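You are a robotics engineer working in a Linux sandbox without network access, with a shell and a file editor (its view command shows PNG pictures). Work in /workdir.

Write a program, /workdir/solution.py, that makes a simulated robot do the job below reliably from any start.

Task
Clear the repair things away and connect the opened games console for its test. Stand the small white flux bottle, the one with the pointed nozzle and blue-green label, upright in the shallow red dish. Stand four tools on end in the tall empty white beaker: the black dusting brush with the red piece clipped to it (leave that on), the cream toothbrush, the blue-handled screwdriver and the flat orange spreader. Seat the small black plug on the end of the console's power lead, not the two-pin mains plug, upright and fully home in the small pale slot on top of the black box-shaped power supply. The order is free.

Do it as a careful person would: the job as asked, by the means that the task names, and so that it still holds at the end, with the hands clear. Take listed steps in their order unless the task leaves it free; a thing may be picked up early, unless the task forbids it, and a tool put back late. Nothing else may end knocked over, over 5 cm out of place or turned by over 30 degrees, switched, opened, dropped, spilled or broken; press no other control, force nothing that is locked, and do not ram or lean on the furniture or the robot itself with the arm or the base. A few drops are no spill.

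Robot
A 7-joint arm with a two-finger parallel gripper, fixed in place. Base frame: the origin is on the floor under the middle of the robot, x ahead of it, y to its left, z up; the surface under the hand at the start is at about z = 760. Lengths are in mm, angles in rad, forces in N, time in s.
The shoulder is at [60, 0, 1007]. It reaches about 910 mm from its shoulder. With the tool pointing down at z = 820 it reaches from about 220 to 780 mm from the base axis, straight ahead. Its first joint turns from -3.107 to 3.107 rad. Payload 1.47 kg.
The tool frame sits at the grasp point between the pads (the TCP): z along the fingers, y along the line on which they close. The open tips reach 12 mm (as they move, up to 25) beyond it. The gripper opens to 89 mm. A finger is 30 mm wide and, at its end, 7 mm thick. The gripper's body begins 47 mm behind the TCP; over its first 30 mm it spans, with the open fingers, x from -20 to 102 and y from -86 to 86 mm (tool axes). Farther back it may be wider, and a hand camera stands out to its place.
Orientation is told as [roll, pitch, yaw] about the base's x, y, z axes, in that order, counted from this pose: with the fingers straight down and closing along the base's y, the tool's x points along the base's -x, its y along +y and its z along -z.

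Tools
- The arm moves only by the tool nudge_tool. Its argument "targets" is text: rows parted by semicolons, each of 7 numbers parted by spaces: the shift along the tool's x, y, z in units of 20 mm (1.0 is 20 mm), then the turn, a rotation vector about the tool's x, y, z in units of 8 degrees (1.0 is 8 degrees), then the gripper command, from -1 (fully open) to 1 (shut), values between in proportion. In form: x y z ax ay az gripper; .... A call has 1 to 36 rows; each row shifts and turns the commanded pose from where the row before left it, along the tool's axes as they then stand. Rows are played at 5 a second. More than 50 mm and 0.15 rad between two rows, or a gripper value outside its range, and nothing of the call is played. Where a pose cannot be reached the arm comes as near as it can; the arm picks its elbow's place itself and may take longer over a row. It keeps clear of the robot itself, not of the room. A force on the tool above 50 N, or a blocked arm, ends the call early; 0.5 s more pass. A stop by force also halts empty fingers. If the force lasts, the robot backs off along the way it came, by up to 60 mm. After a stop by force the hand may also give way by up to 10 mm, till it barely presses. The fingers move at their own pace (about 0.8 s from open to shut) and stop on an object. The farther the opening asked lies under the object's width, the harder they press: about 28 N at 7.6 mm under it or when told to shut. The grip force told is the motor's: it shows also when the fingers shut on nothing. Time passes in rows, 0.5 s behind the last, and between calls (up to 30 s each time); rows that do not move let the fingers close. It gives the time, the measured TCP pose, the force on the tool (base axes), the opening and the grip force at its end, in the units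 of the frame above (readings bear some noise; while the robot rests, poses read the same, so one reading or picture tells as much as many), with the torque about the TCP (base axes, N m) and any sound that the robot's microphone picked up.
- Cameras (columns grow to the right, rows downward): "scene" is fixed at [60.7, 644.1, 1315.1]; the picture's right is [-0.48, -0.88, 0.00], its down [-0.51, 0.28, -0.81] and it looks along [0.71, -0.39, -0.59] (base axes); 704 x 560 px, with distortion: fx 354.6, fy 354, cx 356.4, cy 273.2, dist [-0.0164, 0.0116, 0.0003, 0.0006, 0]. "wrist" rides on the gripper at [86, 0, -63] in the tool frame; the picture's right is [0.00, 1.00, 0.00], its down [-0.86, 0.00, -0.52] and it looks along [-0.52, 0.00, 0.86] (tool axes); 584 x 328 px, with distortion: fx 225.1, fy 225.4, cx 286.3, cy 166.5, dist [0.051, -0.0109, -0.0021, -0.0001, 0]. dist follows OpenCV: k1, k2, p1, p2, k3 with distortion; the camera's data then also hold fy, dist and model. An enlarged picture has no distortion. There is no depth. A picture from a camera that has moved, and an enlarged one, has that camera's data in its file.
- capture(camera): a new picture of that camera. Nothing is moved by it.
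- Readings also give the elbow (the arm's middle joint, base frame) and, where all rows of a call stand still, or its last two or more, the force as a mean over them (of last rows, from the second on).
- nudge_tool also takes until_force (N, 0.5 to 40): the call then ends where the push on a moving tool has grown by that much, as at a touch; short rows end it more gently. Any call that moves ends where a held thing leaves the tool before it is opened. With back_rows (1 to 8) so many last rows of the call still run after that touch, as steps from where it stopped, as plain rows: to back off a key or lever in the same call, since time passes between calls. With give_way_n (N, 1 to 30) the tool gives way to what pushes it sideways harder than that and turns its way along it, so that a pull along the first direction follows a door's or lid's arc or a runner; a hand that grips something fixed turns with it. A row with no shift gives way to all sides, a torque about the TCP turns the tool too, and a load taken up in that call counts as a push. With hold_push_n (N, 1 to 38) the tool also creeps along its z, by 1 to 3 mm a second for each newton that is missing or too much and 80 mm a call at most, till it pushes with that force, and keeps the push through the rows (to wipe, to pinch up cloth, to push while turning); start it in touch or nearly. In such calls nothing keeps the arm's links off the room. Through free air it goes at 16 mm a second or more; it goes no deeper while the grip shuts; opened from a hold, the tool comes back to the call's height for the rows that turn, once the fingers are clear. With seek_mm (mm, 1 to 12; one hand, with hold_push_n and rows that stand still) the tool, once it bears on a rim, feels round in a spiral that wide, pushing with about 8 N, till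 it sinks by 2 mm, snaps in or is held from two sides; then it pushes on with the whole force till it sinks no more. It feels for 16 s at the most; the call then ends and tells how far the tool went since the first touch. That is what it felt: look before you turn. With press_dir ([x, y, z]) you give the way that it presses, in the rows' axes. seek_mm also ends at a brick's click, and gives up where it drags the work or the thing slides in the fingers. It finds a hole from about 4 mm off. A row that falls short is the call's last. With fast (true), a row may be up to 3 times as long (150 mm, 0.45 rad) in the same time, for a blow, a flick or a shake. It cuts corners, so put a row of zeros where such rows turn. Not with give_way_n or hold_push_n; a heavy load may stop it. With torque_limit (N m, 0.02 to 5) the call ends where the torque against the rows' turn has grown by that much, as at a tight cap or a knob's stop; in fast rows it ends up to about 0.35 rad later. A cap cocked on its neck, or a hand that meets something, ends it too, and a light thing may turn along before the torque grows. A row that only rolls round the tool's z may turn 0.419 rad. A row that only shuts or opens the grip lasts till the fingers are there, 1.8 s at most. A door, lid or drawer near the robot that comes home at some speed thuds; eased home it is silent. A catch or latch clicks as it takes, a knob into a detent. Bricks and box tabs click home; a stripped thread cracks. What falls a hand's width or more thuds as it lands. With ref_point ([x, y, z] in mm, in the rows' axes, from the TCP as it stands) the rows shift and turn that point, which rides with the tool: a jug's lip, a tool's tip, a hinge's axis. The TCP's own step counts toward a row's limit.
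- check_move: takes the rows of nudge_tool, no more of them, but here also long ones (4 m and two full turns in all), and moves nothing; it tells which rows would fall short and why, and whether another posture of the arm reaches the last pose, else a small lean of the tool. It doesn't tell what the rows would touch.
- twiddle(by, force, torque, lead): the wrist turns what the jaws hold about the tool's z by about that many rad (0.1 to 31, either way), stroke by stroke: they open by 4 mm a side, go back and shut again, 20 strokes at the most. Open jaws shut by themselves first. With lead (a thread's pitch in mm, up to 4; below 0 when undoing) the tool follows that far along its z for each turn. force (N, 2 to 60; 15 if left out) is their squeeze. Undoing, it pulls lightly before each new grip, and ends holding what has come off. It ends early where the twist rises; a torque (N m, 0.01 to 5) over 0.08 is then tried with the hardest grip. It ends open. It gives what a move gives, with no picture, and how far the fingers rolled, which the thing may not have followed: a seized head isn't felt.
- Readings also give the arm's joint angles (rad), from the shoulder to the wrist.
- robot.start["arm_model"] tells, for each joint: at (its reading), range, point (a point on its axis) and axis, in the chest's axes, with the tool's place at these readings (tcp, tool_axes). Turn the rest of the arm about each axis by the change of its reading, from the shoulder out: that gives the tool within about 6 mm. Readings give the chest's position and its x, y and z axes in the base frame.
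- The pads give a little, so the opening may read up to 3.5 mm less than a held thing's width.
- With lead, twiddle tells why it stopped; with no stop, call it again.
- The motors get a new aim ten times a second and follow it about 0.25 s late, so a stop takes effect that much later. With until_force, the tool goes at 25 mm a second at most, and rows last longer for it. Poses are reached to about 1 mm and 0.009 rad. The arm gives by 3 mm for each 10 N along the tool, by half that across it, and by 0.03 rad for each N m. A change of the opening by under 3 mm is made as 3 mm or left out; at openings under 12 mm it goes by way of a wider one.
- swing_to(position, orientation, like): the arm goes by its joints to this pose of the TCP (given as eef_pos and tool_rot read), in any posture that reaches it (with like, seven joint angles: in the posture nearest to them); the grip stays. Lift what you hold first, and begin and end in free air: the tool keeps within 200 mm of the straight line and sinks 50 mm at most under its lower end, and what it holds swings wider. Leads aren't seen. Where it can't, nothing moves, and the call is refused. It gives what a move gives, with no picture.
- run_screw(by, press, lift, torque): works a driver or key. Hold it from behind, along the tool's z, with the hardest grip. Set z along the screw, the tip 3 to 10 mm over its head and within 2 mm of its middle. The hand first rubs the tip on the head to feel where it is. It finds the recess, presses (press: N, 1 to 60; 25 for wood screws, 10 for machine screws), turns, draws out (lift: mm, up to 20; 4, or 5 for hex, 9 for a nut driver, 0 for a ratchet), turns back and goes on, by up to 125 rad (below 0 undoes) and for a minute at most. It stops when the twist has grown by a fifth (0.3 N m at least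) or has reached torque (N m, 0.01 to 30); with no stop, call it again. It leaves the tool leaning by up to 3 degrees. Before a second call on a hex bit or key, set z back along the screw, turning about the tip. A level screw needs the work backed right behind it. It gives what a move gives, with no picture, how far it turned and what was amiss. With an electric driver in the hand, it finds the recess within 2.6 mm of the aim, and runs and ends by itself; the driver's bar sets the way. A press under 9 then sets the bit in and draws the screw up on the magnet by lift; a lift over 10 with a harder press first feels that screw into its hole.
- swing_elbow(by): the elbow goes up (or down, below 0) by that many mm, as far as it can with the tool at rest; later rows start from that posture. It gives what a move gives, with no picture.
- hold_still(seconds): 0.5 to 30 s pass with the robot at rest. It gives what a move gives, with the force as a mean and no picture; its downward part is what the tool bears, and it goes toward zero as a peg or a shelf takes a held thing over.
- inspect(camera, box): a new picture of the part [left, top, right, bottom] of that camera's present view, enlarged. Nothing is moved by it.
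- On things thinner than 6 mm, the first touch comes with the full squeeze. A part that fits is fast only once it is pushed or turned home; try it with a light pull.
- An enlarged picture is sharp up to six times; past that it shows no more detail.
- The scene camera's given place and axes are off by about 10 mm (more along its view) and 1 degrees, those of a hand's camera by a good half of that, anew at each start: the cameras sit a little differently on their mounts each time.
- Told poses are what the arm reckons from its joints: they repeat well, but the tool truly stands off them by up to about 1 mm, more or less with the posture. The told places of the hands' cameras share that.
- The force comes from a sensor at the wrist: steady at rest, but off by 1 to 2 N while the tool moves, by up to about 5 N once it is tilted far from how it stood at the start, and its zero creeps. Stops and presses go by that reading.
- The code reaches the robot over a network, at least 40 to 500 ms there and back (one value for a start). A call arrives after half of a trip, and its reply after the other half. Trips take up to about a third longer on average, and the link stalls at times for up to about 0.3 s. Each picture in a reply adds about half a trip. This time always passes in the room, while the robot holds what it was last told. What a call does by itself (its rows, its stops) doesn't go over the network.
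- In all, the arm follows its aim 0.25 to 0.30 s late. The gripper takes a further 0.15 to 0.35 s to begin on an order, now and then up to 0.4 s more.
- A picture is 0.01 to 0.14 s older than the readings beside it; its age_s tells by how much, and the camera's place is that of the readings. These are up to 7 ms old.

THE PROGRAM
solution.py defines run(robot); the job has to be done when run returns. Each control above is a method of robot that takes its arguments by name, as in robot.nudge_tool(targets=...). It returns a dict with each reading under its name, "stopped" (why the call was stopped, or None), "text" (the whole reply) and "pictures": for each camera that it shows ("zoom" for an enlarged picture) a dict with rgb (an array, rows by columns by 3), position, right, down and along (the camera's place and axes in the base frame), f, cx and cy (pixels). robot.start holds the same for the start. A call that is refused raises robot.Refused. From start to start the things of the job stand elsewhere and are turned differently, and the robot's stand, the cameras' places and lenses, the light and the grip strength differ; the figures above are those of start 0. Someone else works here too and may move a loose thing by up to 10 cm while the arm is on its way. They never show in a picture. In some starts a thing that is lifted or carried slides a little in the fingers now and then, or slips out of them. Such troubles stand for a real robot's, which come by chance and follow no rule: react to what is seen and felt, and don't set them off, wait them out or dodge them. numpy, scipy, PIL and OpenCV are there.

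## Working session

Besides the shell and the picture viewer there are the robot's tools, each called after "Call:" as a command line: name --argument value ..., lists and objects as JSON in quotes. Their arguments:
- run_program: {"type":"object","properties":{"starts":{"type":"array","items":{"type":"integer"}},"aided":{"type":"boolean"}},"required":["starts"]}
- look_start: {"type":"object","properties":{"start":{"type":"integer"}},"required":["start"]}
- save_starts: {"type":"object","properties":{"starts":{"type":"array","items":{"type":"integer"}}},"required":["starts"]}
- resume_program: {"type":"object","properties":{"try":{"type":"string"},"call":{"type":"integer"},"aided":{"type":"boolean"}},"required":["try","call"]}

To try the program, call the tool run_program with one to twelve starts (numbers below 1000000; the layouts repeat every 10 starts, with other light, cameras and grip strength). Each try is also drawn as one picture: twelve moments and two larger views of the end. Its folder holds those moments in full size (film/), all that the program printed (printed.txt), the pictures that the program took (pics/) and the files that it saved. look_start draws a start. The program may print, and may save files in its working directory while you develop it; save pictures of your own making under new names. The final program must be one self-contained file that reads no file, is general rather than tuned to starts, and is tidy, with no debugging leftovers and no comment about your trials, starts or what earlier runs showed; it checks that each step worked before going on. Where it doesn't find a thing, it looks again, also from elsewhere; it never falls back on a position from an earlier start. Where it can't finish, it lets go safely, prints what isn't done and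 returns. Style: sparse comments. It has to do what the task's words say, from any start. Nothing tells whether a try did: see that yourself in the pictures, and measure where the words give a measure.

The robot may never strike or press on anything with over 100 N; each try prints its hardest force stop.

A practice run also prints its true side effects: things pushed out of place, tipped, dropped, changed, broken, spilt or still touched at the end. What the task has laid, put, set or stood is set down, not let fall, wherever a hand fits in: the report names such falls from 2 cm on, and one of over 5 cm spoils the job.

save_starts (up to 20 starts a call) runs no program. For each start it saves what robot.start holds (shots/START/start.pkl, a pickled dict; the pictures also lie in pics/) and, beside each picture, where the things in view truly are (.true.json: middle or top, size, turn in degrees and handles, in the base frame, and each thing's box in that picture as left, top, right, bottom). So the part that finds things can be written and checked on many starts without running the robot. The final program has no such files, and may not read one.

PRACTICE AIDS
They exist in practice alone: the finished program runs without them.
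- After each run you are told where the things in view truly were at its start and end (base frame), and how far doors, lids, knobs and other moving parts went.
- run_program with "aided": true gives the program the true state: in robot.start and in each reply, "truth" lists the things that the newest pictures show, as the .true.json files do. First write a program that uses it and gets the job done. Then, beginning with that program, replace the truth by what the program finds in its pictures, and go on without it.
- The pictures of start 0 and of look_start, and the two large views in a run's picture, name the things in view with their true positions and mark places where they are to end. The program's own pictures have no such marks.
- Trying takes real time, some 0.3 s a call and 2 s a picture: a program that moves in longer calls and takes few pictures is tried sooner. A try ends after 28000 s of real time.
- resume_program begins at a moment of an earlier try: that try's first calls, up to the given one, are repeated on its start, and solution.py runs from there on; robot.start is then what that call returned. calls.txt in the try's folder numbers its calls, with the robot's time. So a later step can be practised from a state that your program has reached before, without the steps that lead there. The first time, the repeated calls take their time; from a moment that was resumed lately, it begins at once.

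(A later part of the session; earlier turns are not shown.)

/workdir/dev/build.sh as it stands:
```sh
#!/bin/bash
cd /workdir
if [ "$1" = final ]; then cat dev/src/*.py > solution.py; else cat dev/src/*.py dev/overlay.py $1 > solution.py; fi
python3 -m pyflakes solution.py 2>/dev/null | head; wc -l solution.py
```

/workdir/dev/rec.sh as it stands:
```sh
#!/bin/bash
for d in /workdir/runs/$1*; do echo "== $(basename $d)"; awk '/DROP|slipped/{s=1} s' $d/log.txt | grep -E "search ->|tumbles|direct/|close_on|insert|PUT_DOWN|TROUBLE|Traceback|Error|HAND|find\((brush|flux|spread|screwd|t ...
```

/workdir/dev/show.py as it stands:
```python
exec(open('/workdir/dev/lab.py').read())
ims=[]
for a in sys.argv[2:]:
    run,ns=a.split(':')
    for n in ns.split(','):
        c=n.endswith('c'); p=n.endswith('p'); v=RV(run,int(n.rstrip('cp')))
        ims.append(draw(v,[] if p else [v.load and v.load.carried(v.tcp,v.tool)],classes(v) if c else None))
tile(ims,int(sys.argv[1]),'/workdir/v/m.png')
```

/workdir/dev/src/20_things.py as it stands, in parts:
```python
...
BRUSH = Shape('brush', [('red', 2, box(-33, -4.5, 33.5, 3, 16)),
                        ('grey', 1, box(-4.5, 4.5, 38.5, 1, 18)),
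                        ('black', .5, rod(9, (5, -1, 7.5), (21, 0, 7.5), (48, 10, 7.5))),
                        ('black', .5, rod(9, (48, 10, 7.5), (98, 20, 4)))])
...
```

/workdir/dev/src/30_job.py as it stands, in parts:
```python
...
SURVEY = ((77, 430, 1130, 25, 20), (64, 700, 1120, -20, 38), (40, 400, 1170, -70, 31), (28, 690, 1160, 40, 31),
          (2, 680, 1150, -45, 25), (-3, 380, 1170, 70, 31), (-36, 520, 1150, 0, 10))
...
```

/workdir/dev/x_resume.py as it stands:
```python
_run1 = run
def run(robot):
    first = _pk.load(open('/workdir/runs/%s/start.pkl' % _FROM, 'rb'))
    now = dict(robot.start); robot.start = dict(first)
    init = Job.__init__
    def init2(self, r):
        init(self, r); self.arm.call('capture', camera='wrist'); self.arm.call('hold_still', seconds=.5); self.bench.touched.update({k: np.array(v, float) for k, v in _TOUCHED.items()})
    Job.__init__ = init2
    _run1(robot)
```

```bash
cd /workdir; dev/rec.sh 032 140 | grep -E "==|False|TUMBLED.*TRUE|PUT_DOWN" | grep -v "^ tumbles" | sed 's/ qNone//' | head -40; grep -c "^SURVEY" runs/032*/log.txt; grep -h "check_beaker()" runs/032*/log.txt | sed 's/\[[0-9.]*s\]//' | sort | uniq -c | sort -rn | head -12
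```

```text
== 032_start50
 search -> spreader yaw 150 pitch -2 sc 0.78 TUMBLED mid [399.6 320.3 768.2] tilt 2 TRUE [400, 319, 764] yaw -31.0 tilt 0 z [760, 769]
 find(spreader [v21]) -> spreader yaw -31 pitch -2 sc 0.84 TUMBLED mid [401.8 318.3 768.2] tilt 2 TRUE [400, 319, 764] yaw -31.0 tilt 0
 find(spreader [v22]) -> spreader yaw -31 pitch -2 sc 0.62 TUMBLED mid [397.4 319.9 768.2] tilt 2 TRUE [400, 319, 764] yaw -31.0 tilt 0
 find(spreader [v23]) -> spreader yaw -31 pitch -2 sc 0.57 TUMBLED mid [396.1 320.7 768.2] tilt 2 TRUE [400, 319, 765] yaw -31.0 tilt 0
== 032_start51
 search -> spreader yaw 36 pitch 2 sc 0.88 TUMBLED mid [ 288.9 -213.2 767.4] tilt 2 TRUE [288, -214, 764] yaw 37.0 tilt 0 z [760, 769]
 find(spreader [v21]) -> spreader yaw 38 pitch 2 sc 0.75 TUMBLED mid [ 288.2 -213.2 767.4] tilt 2 TRUE [288, -214, 764] yaw 37.0 tilt 0
 find(spreader [v22]) -> spreader yaw 37 pitch 2 sc 0.63 TUMBLED mid [ 287.9 -214.7 767.4] tilt 2 TRUE [288, -215, 765] yaw 37.0 tilt 0
 close_on(z[ 0.01 -0.71 -0.71] cost 0.8 grip[-53. 0. 1.5] face 0.0 dir 0.0 (45, 20, 0)) -> False [0.0s]
PUT_DOWN (#165)
== 032_start53
== 032_start54
PUT_DOWN (#87)
== 032_start56
PUT_DOWN (#146)
== 032_start57
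 search -> spreader yaw -91 pitch -2 sc 0.87 TUMBLED mid [374.7 -1.1 768.8] tilt 2 TRUE [374, 1, 764] yaw -90.0 tilt 180 z [760, 769]
 find(spreader [v21]) -> spreader yaw -90 pitch -2 sc 0.72 TUMBLED mid [373.7 -0.6 768.8] tilt 2 TRUE [374, 1, 764] yaw -90.0 tilt 180
 find(spreader [v22]) -> spreader yaw -90 pitch -2 sc 0.67 TUMBLED mid [373.1 -0.1 768.7] tilt 2 TRUE [374, 1, 765] yaw -90.0 tilt 180
PUT_DOWN (#114)
runs/032_start50/log.txt:5
runs/032_start51/log.txt:4
runs/032_start53/log.txt:4
runs/032_start54/log.txt:4
runs/032_start56/log.txt:4
runs/032_start57/log.txt:4
     13   check_beaker() -> [spreader]  
     12   check_beaker() -> [screwdriver, spreader]  
      6   check_beaker() -> [screwdriver, toothbrush, spreader]  
      6   check_beaker() -> []  
```

```bash
cd /workdir; for s in 50 51 52 59; do grep -E "^SURVEY|^SEARCH" runs/027_start$s/log.txt | tr '\n' ' ' | cut -c1-250; echo; done; cat > dev/x_collect.py <<'EOF'
_f = None
_CASES = {'027_start51': (480, -230, 950), '027_start59': (596.8, 64.5, 966.4), '027_start52': (577, 98, 960), '027_start50': (659, 222, 954)}
_run2 = run
def run(robot):
    global _FROM, _TOUCHED
    f = robot.capture(camera='wrist')['pictures']['wrist']['f']
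    _FROM = min(_CASES, key=lambda r: abs(_pk.load(open('/workdir/runs/%s/start.pkl' % r, 'rb'))['pictures']['wrist']['f'] - f)); _TOUCHED = {'brush': _CASES[_FROM]}
    _run2(robot)
ORDER = (BRUSH,)
EOF
dev/build.sh "dev/x_resume.py dev/x_collect.py"
```

```text
SURVEY  (#0) SURVEY  (#38) SEARCH brush [839.7 230.6 867.5] SURVEY  (#80) SEARCH brush [659.1 222.2 954.6] 

SURVEY  (#0) SURVEY  (#41) SEARCH brush [587.2 -97.7 955.1] SURVEY  (#88) SEARCH brush [ 486.9 -267.8  851.9] SURVEY  (#135) SEARCH brush [ 468.3 -217.8  778. ] 

SURVEY  (#0) SURVEY  (#42) SEARCH brush [606.1  95.1 971.4] SURVEY  (#67) SEARCH brush [606.1  95.1 971.4] SURVEY  (#93) SEARCH brush [606.1  95.1 971.4] SURVEY  (#119) SEARCH brush [606.1  95.1 971.4] SURVEY  (#145) SEARCH brush [606.1  95.1 971.4] 

SURVEY  (#0) SURVEY  (#42) SEARCH brush [596.8  64.5 966.4] SURVEY  (#106) SEARCH brush [462.  169.  874.9] 

1687 solution.py
```

Call:
resume_program --try "027_start51" --call 41 --aided true

```text
start 51: the program ran to its end; ended at 221 s after 84 calls; force stops 0; side effects: none; picture: runs/033_start51/film.png
truly, at the start (base frame, mm): flux bottle middle [543.0, 535.0, 803.0], turned -104.0 degrees; screw dish top [690.0, -90.0, 764.0], turned -90.0 degrees; dusting brush middle [818.0, 41.0, 769.0], turned -81.0 degrees; water beaker middle [402.0, -281.0, 825.0], turned 127.0 degrees; toothbrush middle [318.0, 20.0, 767.0], turned 154.0 degrees; torx screwdriver middle [447.0, 290.0, 767.0], turned -109.0 degrees; paste spreader middle [394.0, -136.0, 764.0], turned 18.0 degrees; console lead plug middle [688.0, 77.0, 771.0], turned -89.0 degrees; console power supply middle [560.0, 55.0, 784.0], turned 180.0 degrees; 12 V key middle [520.0, 58.0, 810.0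], slid to -0.0 (shut 0.0, open 2.0); soldering station power key middle [640.0, -172.0, 846.0], slid to -0.0 (shut 0.0, open 2.0); soldering iron lead middle [530.0, -206.0, 769.0]; alcohol bottle cap middle [524.0, 272.0, 924.0], turned -89.0 degrees; practice board middle [605.0, -45.0, 770.0], turned -90.0 degrees; temperature dial middle [682.0, -224.0, 853.0], turned to -120.0 degrees (shut -120.0, open 120.0)
truly, at the end (base frame, mm): flux bottle middle [543.0, 535.0, 803.0], turned -104.0 degrees; screw dish top [690.0, -90.0, 764.0], turned -90.0 degrees; dusting brush middle [395.0, -293.0, 827.0], turned 144.0 degrees; water beaker middle [396.0, -288.0, 825.0], turned 124.0 degrees; toothbrush middle [318.0, 20.0, 767.0], turned 154.0 degrees; torx screwdriver middle [447.0, 290.0, 767.0], turned -109.0 degrees; paste spreader middle [394.0, -136.0, 764.0], turned 18.0 degrees; console lead plug middle [688.0, 77.0, 771.0], turned -89.0 degrees; console power supply middle [560.0, 55.0, 784.0], turned 180.0 degrees; keycap puller middle [409.0, -305.0, 854.0], turned 144.0 degrees; soldering iron lead middle [525.0, -208.0, 769.0]; soldering station power key middle [640.0, -172.0, 846.0], slid to -0.0 (shut 0.0, open 2.0); soldering iron middle [641.0, -315.0, 802.0], turned 0.0 degrees; temperature dial middle [682.0, -224.0, 853.0], turned to -120.0 degrees (shut -120.0, open 120.0); soldering station middle [670.0, -200.0, 802.0], turned -90.0 degrees; brass wool middle [620.0, -410.0, 782.0], slid to -0.0 (shut 0.0, open 12.0)
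truly, parts that move: 12 V key slides from 0 (shut) to 2 (open) mm: -0 at the start, -0 to -0 on the way, -0 at the end; soldering station power key slides from 0 (shut) to 2 (open) mm: -0 at the start, -0 to -0 on the way, -0 at the end; temperature dial turns from -120 (shut) to 120 (open) degrees: -120 at the start, -120 to -120 on the way, -120 at the end; brass wool slides from 0 (shut) to 12 (open) mm: -0 at the start, -0 to -0 on the way, -0 at the end; cooling fan rotor turns from 0 (shut) to 360 (open) degrees: -0 at the start, -0 to -0 on the way, -0 at the end; resistor box lid turns from 0 (shut) to 105 (open) degrees: -0 at the start, -0 to -0 on the way, -0 at the end; near box latch turns from 0 (shut) to 90 (open) degrees: -0 at the start, -0 to -0 on the way, -0 at the end
All done.
```

Call:
resume_program --try "027_start59" --call 42 --aided true

```text
start 59: the program ran to its end; ended at 498 s after 205 calls; force stops 0; side effects: none; picture: runs/034_start59/film.png
truly, at the start (base frame, mm): flux bottle middle [357.0, 640.0, 803.0], turned 113.0 degrees; screw dish top [690.0, 60.0, 764.0], turned -90.0 degrees; dusting brush middle [818.0, 191.0, 769.0], turned -81.0 degrees; water beaker middle [354.0, -125.0, 825.0], turned -86.0 degrees; toothbrush middle [268.0, 211.0, 767.0], turned -122.0 degrees; torx screwdriver middle [419.0, 496.0, 767.0], turned 132.0 degrees; paste spreader middle [308.0, 372.0, 764.0], turned 79.0 degrees; console lead plug middle [688.0, 227.0, 771.0], turned -89.0 degrees; console power supply middle [560.0, 205.0, 784.0], turned 180.0 degrees; alcohol bottle cap middle [524.0, 422.0, 924.0], turned -89.0 degrees; isopropyl alcohol bottle middle [524.0, 422.0, 844.0], turned -89.0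 degrees; 12 V key middle [520.0, 208.0, 810.0], slid to -0.0 (shut 0.0, open 2.0); console front cover middle [580.0, 401.0, 785.0], turned -90.0 degrees; cooling fan rotor middle [675.0, 363.0, 813.0], turned to -0.0 degrees (shut 0.0, open 360.0); flux bottle nozzle cap middle [357.0, 640.0, 857.0], turned 113.0 degrees
truly, at the end (base frame, mm): flux bottle middle [357.0, 640.0, 803.0], turned 113.0 degrees; screw dish top [690.0, 60.0, 764.0], turned -90.0 degrees; dusting brush middle [358.0, -126.0, 826.0], turned -176.0 degrees; water beaker middle [354.0, -125.0, 825.0], turned -86.0 degrees; toothbrush middle [268.0, 211.0, 767.0], turned -122.0 degrees; torx screwdriver middle [419.0, 496.0, 767.0], turned 132.0 degrees; paste spreader middle [308.0, 372.0, 764.0], turned 79.0 degrees; console lead plug middle [688.0, 227.0, 771.0], turned -89.0 degrees; console power supply middle [560.0, 205.0, 784.0], turned 180.0 degrees; keycap puller middle [376.0, -140.0, 849.0], turned -176.0 degrees; soldering iron lead middle [530.0, -56.0, 769.0]; soldering iron middle [657.0, -165.0, 800.0], turned 0.0 degrees; soldering station power key middle [640.0, -22.0, 846.0], slid to -0.0 (shut 0.0, open 2.0); brass wool middle [620.0, -260.0, 782.0], slid to -0.0 (shut 0.0, open 12.0); brass wool tip cleaner middle [620.0, -260.0, 774.0], turned -90.0 degrees; temperature dial middle [682.0, -74.0, 853.0], turned to -120.0 degrees (shut -120.0, open 120.0)
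truly, parts that move: 12 V key slides from 0 (shut) to 2 (open) mm: -0 at the start, -0 to -0 on the way, -0 at the end; cooling fan rotor turns from 0 (shut) to 360 (open) degrees: -0 at the start, -0 to -0 on the way, -0 at the end; resistor box lid turns from 0 (shut) to 105 (open) degrees: -0 at the start, -0 to -0 on the way, -0 at the end; soldering station power key slides from 0 (shut) to 2 (open) mm: -0 at the start, -0 to -0 on the way, -0 at the end; temperature dial turns from -120 (shut) to 120 (open) degrees: -120 at the start, -120 to -120 on the way, -120 at the end; brass wool slides from 0 (shut) to 12 (open) mm: -0 at the start, -0 to -0 on the way, -0 at the end; near box latch turns from 0 (shut) to 90 (open) degrees: -0 at the start, -0 to -0 on the way, -0 at the end; extractor rotor turns from 0 (shut) to 360 (open) degrees: -0.3 at the start, -0.3 to -0.3 on the way, -0.3 at the end
Trouble: the brush slipped out of the fingers.
Trouble: the brush slipped out of the fingers.
All done.
```

Call:
resume_program --try "027_start52" --call 42 --aided true

```text
start 52: the program ran to its end; ended at 278 s after 83 calls; force stops 0; side effects: none; picture: runs/035_start52/film.png
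truly, at the start (base frame, mm): flux bottle middle [373.0, 487.0, 803.0], turned -122.0 degrees; screw dish top [740.0, 60.0, 764.0], turned -90.0 degrees; dusting brush middle [868.0, 191.0, 769.0], turned -81.0 degrees; water beaker middle [358.0, -92.0, 825.0], turned -53.0 degrees; toothbrush middle [410.0, 155.0, 767.0], turned -90.0 degrees; torx screwdriver middle [373.0, 607.0, 767.0], turned 110.0 degrees; paste spreader middle [301.0, 346.0, 764.0], turned -87.0 degrees; console lead plug middle [738.0, 227.0, 771.0], turned -89.0 degrees; console power supply middle [610.0, 205.0, 784.0], turned 180.0 degrees; soldering iron lead middle [580.0, -56.0, 769.0]; soldering station power key middle [690.0, -22.0, 846.0], slid to -0.0 (shut 0.0, open 2.0); temperature dial middle [732.0, -74.0, 853.0], turned to -120.0 degrees (shut -120.0, open 120.0); soldering iron middle [707.0, -165.0, 800.0], turned 0.0 degrees; 12 V key middle [570.0, 208.0, 810.0], slid to -0.0 (shut 0.0, open 2.0)
truly, at the end (base frame, mm): flux bottle middle [373.0, 487.0, 803.0], turned -122.0 degrees; screw dish top [740.0, 60.0, 764.0], turned -90.0 degrees; dusting brush middle [356.0, -94.0, 829.0], turned -168.0 degrees; water beaker middle [358.0, -92.0, 825.0], turned -53.0 degrees; toothbrush middle [314.0, 176.0, 767.0], turned -72.0 degrees; torx screwdriver middle [373.0, 607.0, 767.0], turned 110.0 degrees; paste spreader middle [301.0, 346.0, 764.0], turned -87.0 degrees; console lead plug middle [738.0, 227.0, 771.0], turned -89.0 degrees; console power supply middle [610.0, 205.0, 784.0], turned 180.0 degrees; keycap puller middle [375.0, -99.0, 854.0], turned -168.0 degrees; soldering iron lead middle [580.0, -56.0, 769.0]; soldering station power key middle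 [690.0, -22.0, 846.0], slid to -0.0 (shut 0.0, open 2.0); 12 V key middle [570.0, 208.0, 810.0], slid to -0.0 (shut 0.0, open 2.0); temperature dial middle [732.0, -74.0, 853.0], turned to -120.0 degrees (shut -120.0, open 120.0); practice board middle [655.0, 105.0, 770.0], turned -90.0 degrees; soldering iron middle [707.0, -165.0, 800.0], turned 0.0 degrees
truly, parts that move: soldering station power key slides from 0 (shut) to 2 (open) mm: -0 at the start, -0 to -0 on the way, -0 at the end; temperature dial turns from -120 (shut) to 120 (open) degrees: -120 at the start, -120 to -120 on the way, -120 at the end; 12 V key slides from 0 (shut) to 2 (open) mm: -0 at the start, -0 to -0 on the way, -0 at the end; brass wool slides from 0 (shut) to 12 (open) mm: -0 at the start, -0 to -0 on the way, -0 at the end; cooling fan rotor turns from 0 (shut) to 360 (open) degrees: -0 at the start, -0 to -0 on the way, -0 at the end; resistor box lid turns from 0 (shut) to 105 (open) degrees: -0 at the start, -0 to -0 on the way, -0 at the end; near box latch turns from 0 (shut) to 90 (open) degrees: -0 at the start, -0 to -0 on the way, -0 at the end; fume extractor key slides from 0 (shut) to 2 (open) mm: -0 at the start, -0 to -0 on the way, -0 at the end
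All done.
```

Call:
resume_program --try "027_start50" --call 80 --aided true

```text
start 50: the program ran to its end; ended at 889 s after 295 calls; force stops 0; side effects: none; picture: runs/036_start50/film.png
truly, at the start (base frame, mm): flux bottle middle [560.0, 663.0, 803.0], turned -145.0 degrees; screw dish top [740.0, 110.0, 764.0], turned -90.0 degrees; dusting brush middle [868.0, 241.0, 769.0], turned -81.0 degrees; water beaker middle [460.0, 138.0, 825.0], turned -8.0 degrees; toothbrush middle [349.0, 53.0, 767.0], turned -104.0 degrees; torx screwdriver middle [401.0, 537.0, 767.0], turned -45.0 degrees; paste spreader middle [378.0, 388.0, 764.0], turned -8.0 degrees; console lead plug middle [738.0, 277.0, 771.0], turned -89.0 degrees; console power supply middle [610.0, 255.0, 784.0], turned 180.0 degrees; alcohol bottle cap middle [574.0, 472.0, 924.0], turned -89.0 degrees; 12 V key middle [570.0, 258.0, 810.0], slid to -0.0 (shut 0.0, open 2.0); isopropyl alcohol bottle middle [574.0, 472.0, 844.0], turned -89.0 degrees
truly, at the end (base frame, mm): flux bottle middle [560.0, 663.0, 803.0], turned -145.0 degrees; screw dish top [740.0, 110.0, 764.0], turned -90.0 degrees; dusting brush middle [598.0, 112.0, 769.0], turned -133.0 degrees; water beaker middle [460.0, 138.0, 825.0], turned -8.0 degrees; toothbrush middle [349.0, 53.0, 767.0], turned -104.0 degrees; torx screwdriver middle [401.0, 537.0, 767.0], turned -45.0 degrees; paste spreader middle [378.0, 388.0, 764.0], turned -8.0 degrees; console lead plug middle [738.0, 277.0, 771.0], turned -89.0 degrees; console power supply middle [610.0, 255.0, 784.0], turned 180.0 degrees; 12 V key middle [570.0, 258.0, 810.0], slid to -0.0 (shut 0.0, open 2.0); keycap puller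 middle [594.0, 143.0, 780.0], turned -133.0 degrees; soldering iron lead middle [580.0, -6.0, 769.0]; soldering station power key middle [690.0, 28.0, 846.0], slid to -0.0 (shut 0.0, open 2.0); practice board middle [658.0, 159.0, 770.0], turned -90.0 degrees; temperature dial middle [732.0, -24.0, 853.0], turned to -120.0 degrees (shut -120.0, open 120.0); soldering station middle [720.0, 0.0, 802.0], turned -90.0 degrees
truly, parts that move: 12 V key slides from 0 (shut) to 2 (open) mm: -0 at the start, -0 to -0 on the way, -0 at the end; resistor box lid turns from 0 (shut) to 105 (open) degrees: -0 at the start, -0 to -0 on the way, -0 at the end; cooling fan rotor turns from 0 (shut) to 360 (open) degrees: -0 at the start, -0 to -0 on the way, -0 at the end; soldering station power key slides from 0 (shut) to 2 (open) mm: -0 at the start, -0 to -0 on the way, -0 at the end; temperature dial turns from -120 (shut) to 120 (open) degrees: -120 at the start, -120 to -120 on the way, -120 at the end; brass wool slides from 0 (shut) to 12 (open) mm: -0 at the start, -0 to -0 on the way, -0 at the end; near box latch turns from 0 (shut) to 90 (open) degrees: -0 at the start, -0 to -0 on the way, -0 at the end
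Trouble: the fingers could not take the brush.
Trouble: there is no clear way for the hand.
Trouble: there is no clear way for the hand.
Trouble: there is no clear way for the hand.
Trouble: there is no clear way for the hand.
Trouble: there is no clear way for the hand.
Trouble: there is no clear way for the hand.
Trouble: there is no clear way for the hand.
Not done: brush.
```

```bash
cd /workdir; cat > dev/rl.sh <<'EOF'
#!/bin/bash
# compact log of handling
grep -v -E "swing|find\((beaker|dish|power|spre|screwd|tooth|flux)|look v|check \[|rim_c|camera_e|REVIEW|FREE_H|check_beaker|stand_tool TR" /workdir/runs/$1/log.txt | sed -E 's/ qNone//; s/ +/ /g; s/np.float64//g; s/ q\[[^]]*\]//; s/\.0,/,/g; s/\.0\]/]/g; s/ \[[0-9.]*s\]$//; s/stopped in row [0-9]*: the //; s/force on the tool changed.*//' | cut -c1-${2:-170}
EOF
chmod +x dev/rl.sh; dev/rl.sh 033_start51 | sed -n 6,42p; echo; dev/rl.sh 034_start59 | grep -B2 -E "close_on|TROUBLE" | grep -v "^--" | head -40
```

```text
 tumbles(brush [7]) -> [8]brush@[ 467.1 -241.8 803.1] yaw -85 pitch 10 sc 0.57 TUMBLED mid [ 476.5 -268.6 801.7] tilt 95 TRUE [480, -273, 794] yaw -86.0 tilt 90 z [747, 8
 search -> brush@[ 466.9 -242.5 801. ] yaw -86 pitch 8 sc 0.55 TUMBLED mid [ 477. -270.4 801. ] tilt 90 TRUE [480, -273, 794] yaw -86.0 tilt 90 z [747, 842]
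STAND_TOOL brush (#32)
 brush_side() -> 3.4033920413889427
 direct/turning [None, (7.2)]
PICK brush (#32)
 #33 t146 nudge [ 383.6 -243.3 922.7] F[-1.2 0.7 -0.5] gap 47.9
 chose opt [ 486.9 -309.5 789.4] z[-0.22 0.23 -0.95] cost 7.2 grip[53.7 17.1 5.2] face 60 dir 0 (10, 16, 0) of 15 no. 0
 find(brush [v11]) -> brush@[ 470.7 -244. 801. ] yaw -89 pitch 8 sc 0.34 TUMBLED mid [ 480.2 -272.7 801. ] tilt 90 TRUE [480, -273, 794] yaw -86.0 tilt 90 z [747, 842]
 #38 t153 nudge!6 [ 493.8 -320.3 854.6] F[ 0.4 -0.4 0.2] gap 47.9
 #39 t156 nudge!3.5 [ 488.6 -312.9 802.1] F[ 0.3 -0.8 -0.3] gap 47.9
 #40 t158 nudge!2.5 [ 487.4 -312.8 792.8] F[ 1.1 -0.4 1.6] gap 48.3 STOP 
 #41 t158 nudge [ 486.6 -312.6 794.2] F[ 0.7 -0.7 0.6] gap 47.9
 #42 t160 nudge [ 487.4 -312.6 794.9] F[ 0.7 -0.1 0.2] gap 15.7
 find(brush [v12]) -> None TRUE [467, -275, 795] yaw -141.0 tilt 67 z [746, 844]
 close_on(opt [ 486.6 -312.1 789.4] z[-0.21 0.24 -0.95] cost 1.3 grip[53.7 17.1 5.2] face 60 dir 0 (10, 16, 0)) -> True
 #44 t162 nudge [ 499.2 -327.8 911.2] F[ 0.3 -0.5 -0.8] gap 15.7
 pick(brush) -> opt [ 486.6 -312.1 789.4] z[-0.21 0.24 -0.95] cost 1.3 grip[53.7 17.1 5.2] face 60 dir 0 (10, 16, 0) TRUE [480, -290, 911] yaw -141.0 tilt 67 z [862, 960]
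PUT_DOWN (#44)
 chose opt [ 363.4 -508.2 796.9] z[ 0.41 0.21 -0.89] cost 2.7 goal [ 322.5 -454.7 779.2] drop 0.0 side 0 c2.6 of 108 no. 0
 #49 t169 nudge!3.5 [ 363.9 -508.1 815.7] F[-0.2 -0.5 -1.4] gap 15.7
 #50 t170 nudge!2.5 [ 364. -508.2 813.9] F[-0.4 0. -1.6] gap 15.7 STOP 
 #51 t171 nudge [ 363.7 -508.2 814.9] F[-0.4 -0.2 -1.5] gap 15.7
 #52 t172 nudge [ 363.8 -508.2 815. ] F[-0.5 -0.3 -1. ] gap 37.4
 #53 t174 nudge [ 345.3 -518. 864.8] F[-0.2 -0.3 -1.5] gap 37.4
 #54 t175 nudge [ 345.3 -517.7 904.9] F[-0.5 -0.2 -1.3] gap 37.4
PICK brush (#54)
 #55 t177 nudge [ 345.4 -518. 905.4] F[-0.5 -0.3 -1.4] gap 80.8
 chose opt [ 305.7 -425.5 785.6] z[ 0.25 -0.43 -0.87] cost 0.1 grip[-37. 0. 2.] face 0 dir 0.0 (30, 0, 0) of 16 no. 0
 find(brush [v13]) -> brush@[ 323.1 -453.5 759. ] yaw -55 pitch -0 sc 0.55 TRUE [344, -479, 770] yaw -147.0 tilt 1 z [760, 780]
 #60 t181 nudge [ 294.7 -412.4 847.6] F[-0.9 0.7 0. ] gap 80.8
 #61 t184 nudge!3.5 [ 301.5 -423.7 798.7] F[-1.4 1. 0.3] gap 80.8
 #62 t186 nudge!2.5 [ 303.5 -425.9 786.3] F[-0.8 1. 0.8] gap 80.8
 #63 t188 nudge [ 303. -425.8 786.4] F[-0.7 1. 0.4] gap 67.2
 find(brush [v14]) -> brush@[ 322. -455.1 759. ] yaw -54 pitch -0 sc 0.53 TRUE [343, -482, 770] yaw -145.0 tilt 1 z [760, 781]
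 close_on(opt [ 303.7 -426. 785.6] z[ 0.29 -0.41 -0.87] cost 0.0 grip[-37. 0. 2.] face 0 dir 0.0 (30, 0, 0)) -> True
 #65 t190 nudge [ 286.6 -400.6 897.8] F[-0.6 0.7 -0.1] gap 67.2

 #55 t209 nudge [423.5 157.1 794.5] F[-0.3 -1.5 -0.1] gap 16.4
 find(brush [v18]) -> None TRUE [441, 142, 776] yaw -108.0 tilt 173 z [758, 794]
 close_on(opt [424. 157.4 794.9] z[ 0.06 -0.05 -1. ] cost 0.1 grip[65.8 12.8 16.5] face 180 dir 180 (10, 0, 0)) -> True
 #77 t245 nudge [421.4 22.6 785.4] F[-0.3 0. -0.1] gap 69.0
 find(brush [v20]) -> brush@[448.5 4.4 778.2] yaw -37 pitch -0 sc 0.51 TRUE [476, -18, 776] yaw 54.0 tilt 173 z [758, 795]
 close_on(opt [421.6 22.4 785.6] z[ 0.38 -0.32 -0.87] cost 0.0 grip[-37. 0. 17.] face 180 dir 0.0 (30, -4, 0)) -> True
 pick(brush) -> opt [421.6 22.4 785.6] z[ 0.38 -0.32 -0.87] cost 0.0 grip[-37. 0. 17.] face 180 dir 0.0 (30, -4, 0) TRUE [445, 17, 777] yaw 57.0 tilt 174 z [761, 794]
BRING beaker (#79)
 bring TROUBLE the brush slipped out of the fingers
 #124 t347 nudge [392. 52.4 786.4] F[-0.6 -0.6 2.4] gap 69.4
 find(brush [v33]) -> brush@[416.4 37.1 786.5] yaw -33 pitch -4 sc 0.45 TUMBLED mid [430.2 22.8 777.2] tilt 173 TRUE [446, 17, 776] yaw 57.0 tilt 173 z [758, 794]
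 close_on(opt [391.5 52.8 785.8] z[ 0.44 -0.34 -0.83] cost 0.1 grip[-37. 0. 17.] face 180 dir 0.0 (30, -4, 0)) -> True
 #126 t349 nudge [369.3 70.3 883.2] F[ 0.2 -0.2 -0.2] gap 0.0 STOP held thing left the tool; the commande
 pick TROUBLE the brush slipped out of the fingers
 #172 t453 nudge [382.3 65.5 786.6] F[ 0. -0.2 -0.1] gap 69.4
 find(brush [v46]) -> brush@[407.8 51.5 786.6] yaw -28 pitch -4 sc 0.43 TUMBLED mid [425. 39.8 777.2] tilt 172 TRUE [439, 35, 776] yaw 62.0 tilt 173 z [758, 794]
 close_on(opt [382. 65.5 785.9] z[ 0.47 -0.31 -0.83] cost 0.2 grip[-37. 0. 17.] face 180 dir 0.0 (30, -4, 0)) -> True
```

```bash
cd /workdir; dev/rl.sh 034_start59 | grep -A9 "^ #75 " | cut -c1-140; grep -c slipped runs/*_start59/printed.txt; python3 dev/show.py 3 034_start59:20p,33p,46p 028_start52:24p 028_start54:22p 033_start51:14p
```

```text
 #75 t241 nudge!3.5 [418.5 25. 798.9] F[ 0.1 -0.2 -0.3] gap 81.1
 #76 t243 nudge!2.5 [421.4 22.4 785.2] F[-0.2 -0.1 -0.1] gap 81.1
 #77 t245 nudge [421.4 22.6 785.4] F[-0.3 0. -0.1] gap 69.0
 find(brush [v20]) -> brush@[448.5 4.4 778.2] yaw -37 pitch -0 sc 0.51 TRUE [476, -18, 776] yaw 54.0 tilt 173 z [758, 795]
 close_on(opt [421.6 22.4 785.6] z[ 0.38 -0.32 -0.87] cost 0.0 grip[-37. 0. 17.] face 180 dir 0.0 (30, -4, 0)) -> True
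 #79 t247 nudge [397.8 42. 897.4] F[-0.1 0.1 0.3] gap 67.9
 pick(brush) -> opt [421.6 22.4 785.6] z[ 0.38 -0.32 -0.87] cost 0.0 grip[-37. 0. 17.] face 180 dir 0.0 (30, -4, 0) TRUE [445, 17, 777] yaw 
BRING beaker (#79)
 bring TROUBLE the brush slipped out of the fingers
 #81 t252 nudge!8 [385.7 52.2 993.8] F[ 0.3 -0.3 -0.4] gap 0.0
runs/020_start59/printed.txt:1
runs/024_start59/printed.txt:2
runs/025_start59/printed.txt:3
runs/027_start59/printed.txt:2
runs/028_start59/printed.txt:1
runs/029_start59/printed.txt:1
runs/031_start59/printed.txt:1
runs/034_start59/printed.txt:2
```

View /workdir/v/m.png

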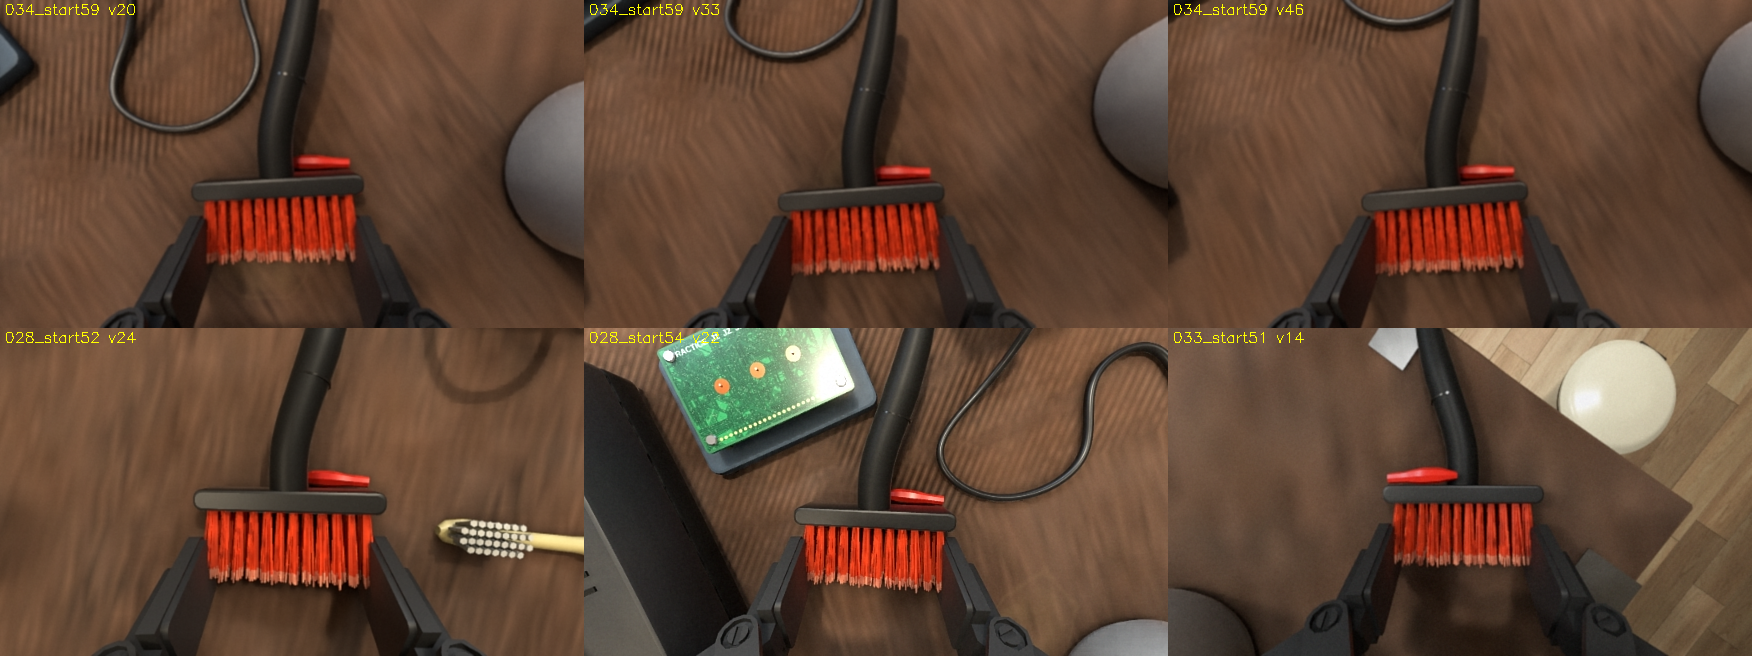

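```bash
cd /workdir; dev/rl.sh 036_start50 150 | grep -E "STOP|close_on|chose|direct|search ->|gap [0-9]\.|gap [12]" | head -32; python3 dev/show.py 3 036_start50:9p,11p,12p,15p,17p,21p
```

```text
 search -> brush@[565.4 104.4 760. ] yaw -23 pitch -0 sc 0.48 TRUE [594, 91, 772] yaw -113.0 tilt 4 z [760, 784]
 direct/turning [None, (7.7)]
 chose opt [608.2 85. 802. ] z[ 0.51 0.46 -0.73] cost 7.7 grip[41.5 11.9 2.5] face 30 dir 0 (25, 16, 0) of 43 no. 0
 #33 t258 nudge [602. 85.6 802.1] F[ 0.5 0.2 -0.1] gap 0.0
 close_on(opt [602. 85.7 802. ] z[ 0.52 0.45 -0.73] cost 6.9 grip[41.5 11.9 2.5] face 30 dir 0 (25, 16, 0)) -> False
 chose opt [607.2 89.4 796.1] z[ 0.12 0.48 -0.87] cost 7.7 grip[65.1 16.5 2.5] face 30 dir 180 (0, 16, 0) of 19 no. 0
 #45 t279 nudge!2.5 [611.9 88.3 799.4] F[0.5 0.1 0. ] gap 48.0 STOP 
 #47 t282 nudge [611.8 88. 800.5] F[0.2 0.2 0. ] gap 0.0
 close_on(opt [612.1 89.6 796.1] z[ 0.13 0.48 -0.87] cost 6.6 grip[65.1 16.5 2.5] face 30 dir 180 (0, 16, 0)) -> False
 chose opt [606. 92.8 802. ] z[ 0.53 0.44 -0.73] cost 8.9 grip[41.5 11.9 2.5] face 30 dir 0 (25, 16, 0) of 14 no. 0
 #63 t309 nudge [601.1 92.5 802. ] F[ 0.3 0.2 -0.4] gap 0.0
 close_on(opt [600.4 92.8 802. ] z[ 0.53 0.44 -0.73] cost 6.9 grip[41.5 11.9 2.5] face 30 dir 0 (25, 16, 0)) -> False
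 chose opt [622.3 85.2 799.8] z[ 0.14 0.48 -0.86] cost 10.9 grip[77.8 18.9 2.5] face 30 dir 180 (10, 8, 0) of 7 no. 0
 #80 t342 nudge [621.8 84.7 799.9] F[-0.1 -0.2 -0.2] gap 0.0
 close_on(opt [621. 85.4 799.8] z[ 0.15 0.48 -0.86] cost 6.2 grip[77.8 18.9 2.5] face 30 dir 180 (10, 8, 0)) -> False
 chose opt [624. 88.4 801.5] z[ 0.19 0.53 -0.83] cost 11.3 grip[77.8 18.9 2.5] face 30 dir 180 (10, -16, 0) of 5 no. 0
 #91 t359 nudge [623.6 88.6 800.6] F[ 0. 0.1 -0.5] gap 0.0
 close_on(opt [623.9 88.4 801.5] z[ 0.18 0.53 -0.83] cost 6.2 grip[77.8 18.9 2.5] face 30 dir 180 (10, -16, 0)) -> False
 chose opt [614.1 95. 801.2] z[ 0.14 0.52 -0.84] cost 11.4 grip[65.1 16.5 2.5] face 30 dir 180 (10, -8, 0) of 4 no. 0
 #102 t376 nudge [614.9 95.7 801.1] F[ 0.2 -0.1 -0.3] gap 0.0
 close_on(opt [616. 95.8 801.2] z[ 0.15 0.52 -0.84] cost 5.9 grip[65.1 16.5 2.5] face 30 dir 180 (10, -8, 0)) -> False
 search -> brush@[575. 135.6 760. ] yaw -44 pitch -0 sc 0.54 TRUE [598, 112, 769] yaw -133.0 tilt 0 z [760, 779]
 direct/turning [None, (11.9)]
 search -> brush@[574.7 134.8 760. ] yaw -43 pitch -0 sc 0.55 TRUE [598, 112, 769] yaw -133.0 tilt 0 z [760, 779]
 direct/turning [None, None]
 search -> brush@[575.2 134.5 760. ] yaw -43 pitch -0 sc 0.54 TRUE [598, 112, 769] yaw -133.0 tilt 0 z [760, 779]
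 direct/turning [None, None]
 search -> brush@[575.1 135.7 760. ] yaw -44 pitch -0 sc 0.53 TRUE [598, 112, 769] yaw -133.0 tilt 0 z [760, 779]
 direct/turning [None, (11.8)]
 search -> brush@[575.1 135.2 760. ] yaw -43 pitch -0 sc 0.54 TRUE [598, 112, 769] yaw -133.0 tilt 0 z [760, 779]
 direct/turning [None, None]
 search -> brush@[575.5 134.9 760. ] yaw -43 pitch -0 sc 0.55 TRUE [598, 112, 769] yaw -133.0 tilt 0 z [760, 779]
```

View /workdir/v/m.png

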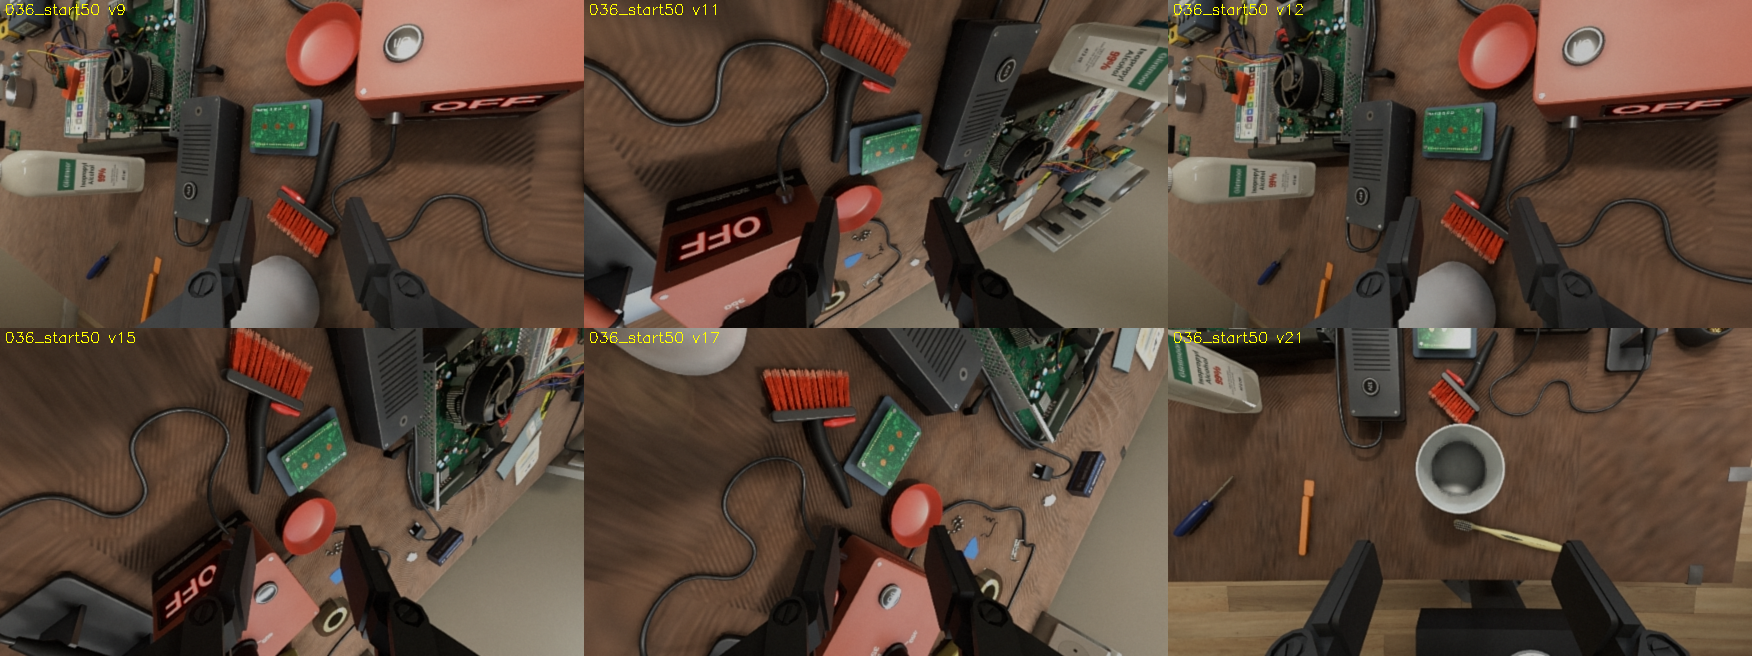

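```bash
cd /workdir && ls dev dev/src && wc -l dev/src/*.py && cat dev/build.sh
```

```text
dev:
build.sh
ends.py
exp_core.py
kin.py
lab.py
lg.sh
lib0.py
mont.py
overlay.py
p1.py
p2.py
p3.py
p4.py
rec.sh
rect.py
rl.sh
show.py
solution_023.py
src
src_018b
src_020
src_023
src_027
sub.py
sum.sh
t1.py
t10.py
t11.py
t12.py
t13.py
t14.py
t15.py
t16.py
t17.py
t18.py
t19.py
t2.py
t20.py
t21.py
t22.py
t23.py
t24.py
t25.py
t26.py
t27.py
t28.py
t29.py
t3.py
t30.py
t31.py
t32.py
t4.py
t5.py
t6.py
t7.py
t8.py
t8b.py
t9.py
tab.py
x_collect.py
x_data.py
x_drop.py
x_resume.py

dev/src:
00_base.py
10_view.py
20_things.py
22_bench.py
24_arm.py
28_plans.py
30_job.py
   79 dev/src/00_base.py
  179 dev/src/10_view.py
  267 dev/src/20_things.py
   94 dev/src/22_bench.py
  302 dev/src/24_arm.py
  150 dev/src/28_plans.py
  481 dev/src/30_job.py
 1552 total
#!/bin/bash
cd /workdir
if [ "$1" = final ]; then cat dev/src/*.py > solution.py; else cat dev/src/*.py dev/overlay.py $1 > solution.py; fi
python3 -m pyflakes solution.py 2>/dev/null | head; wc -l solution.py
```

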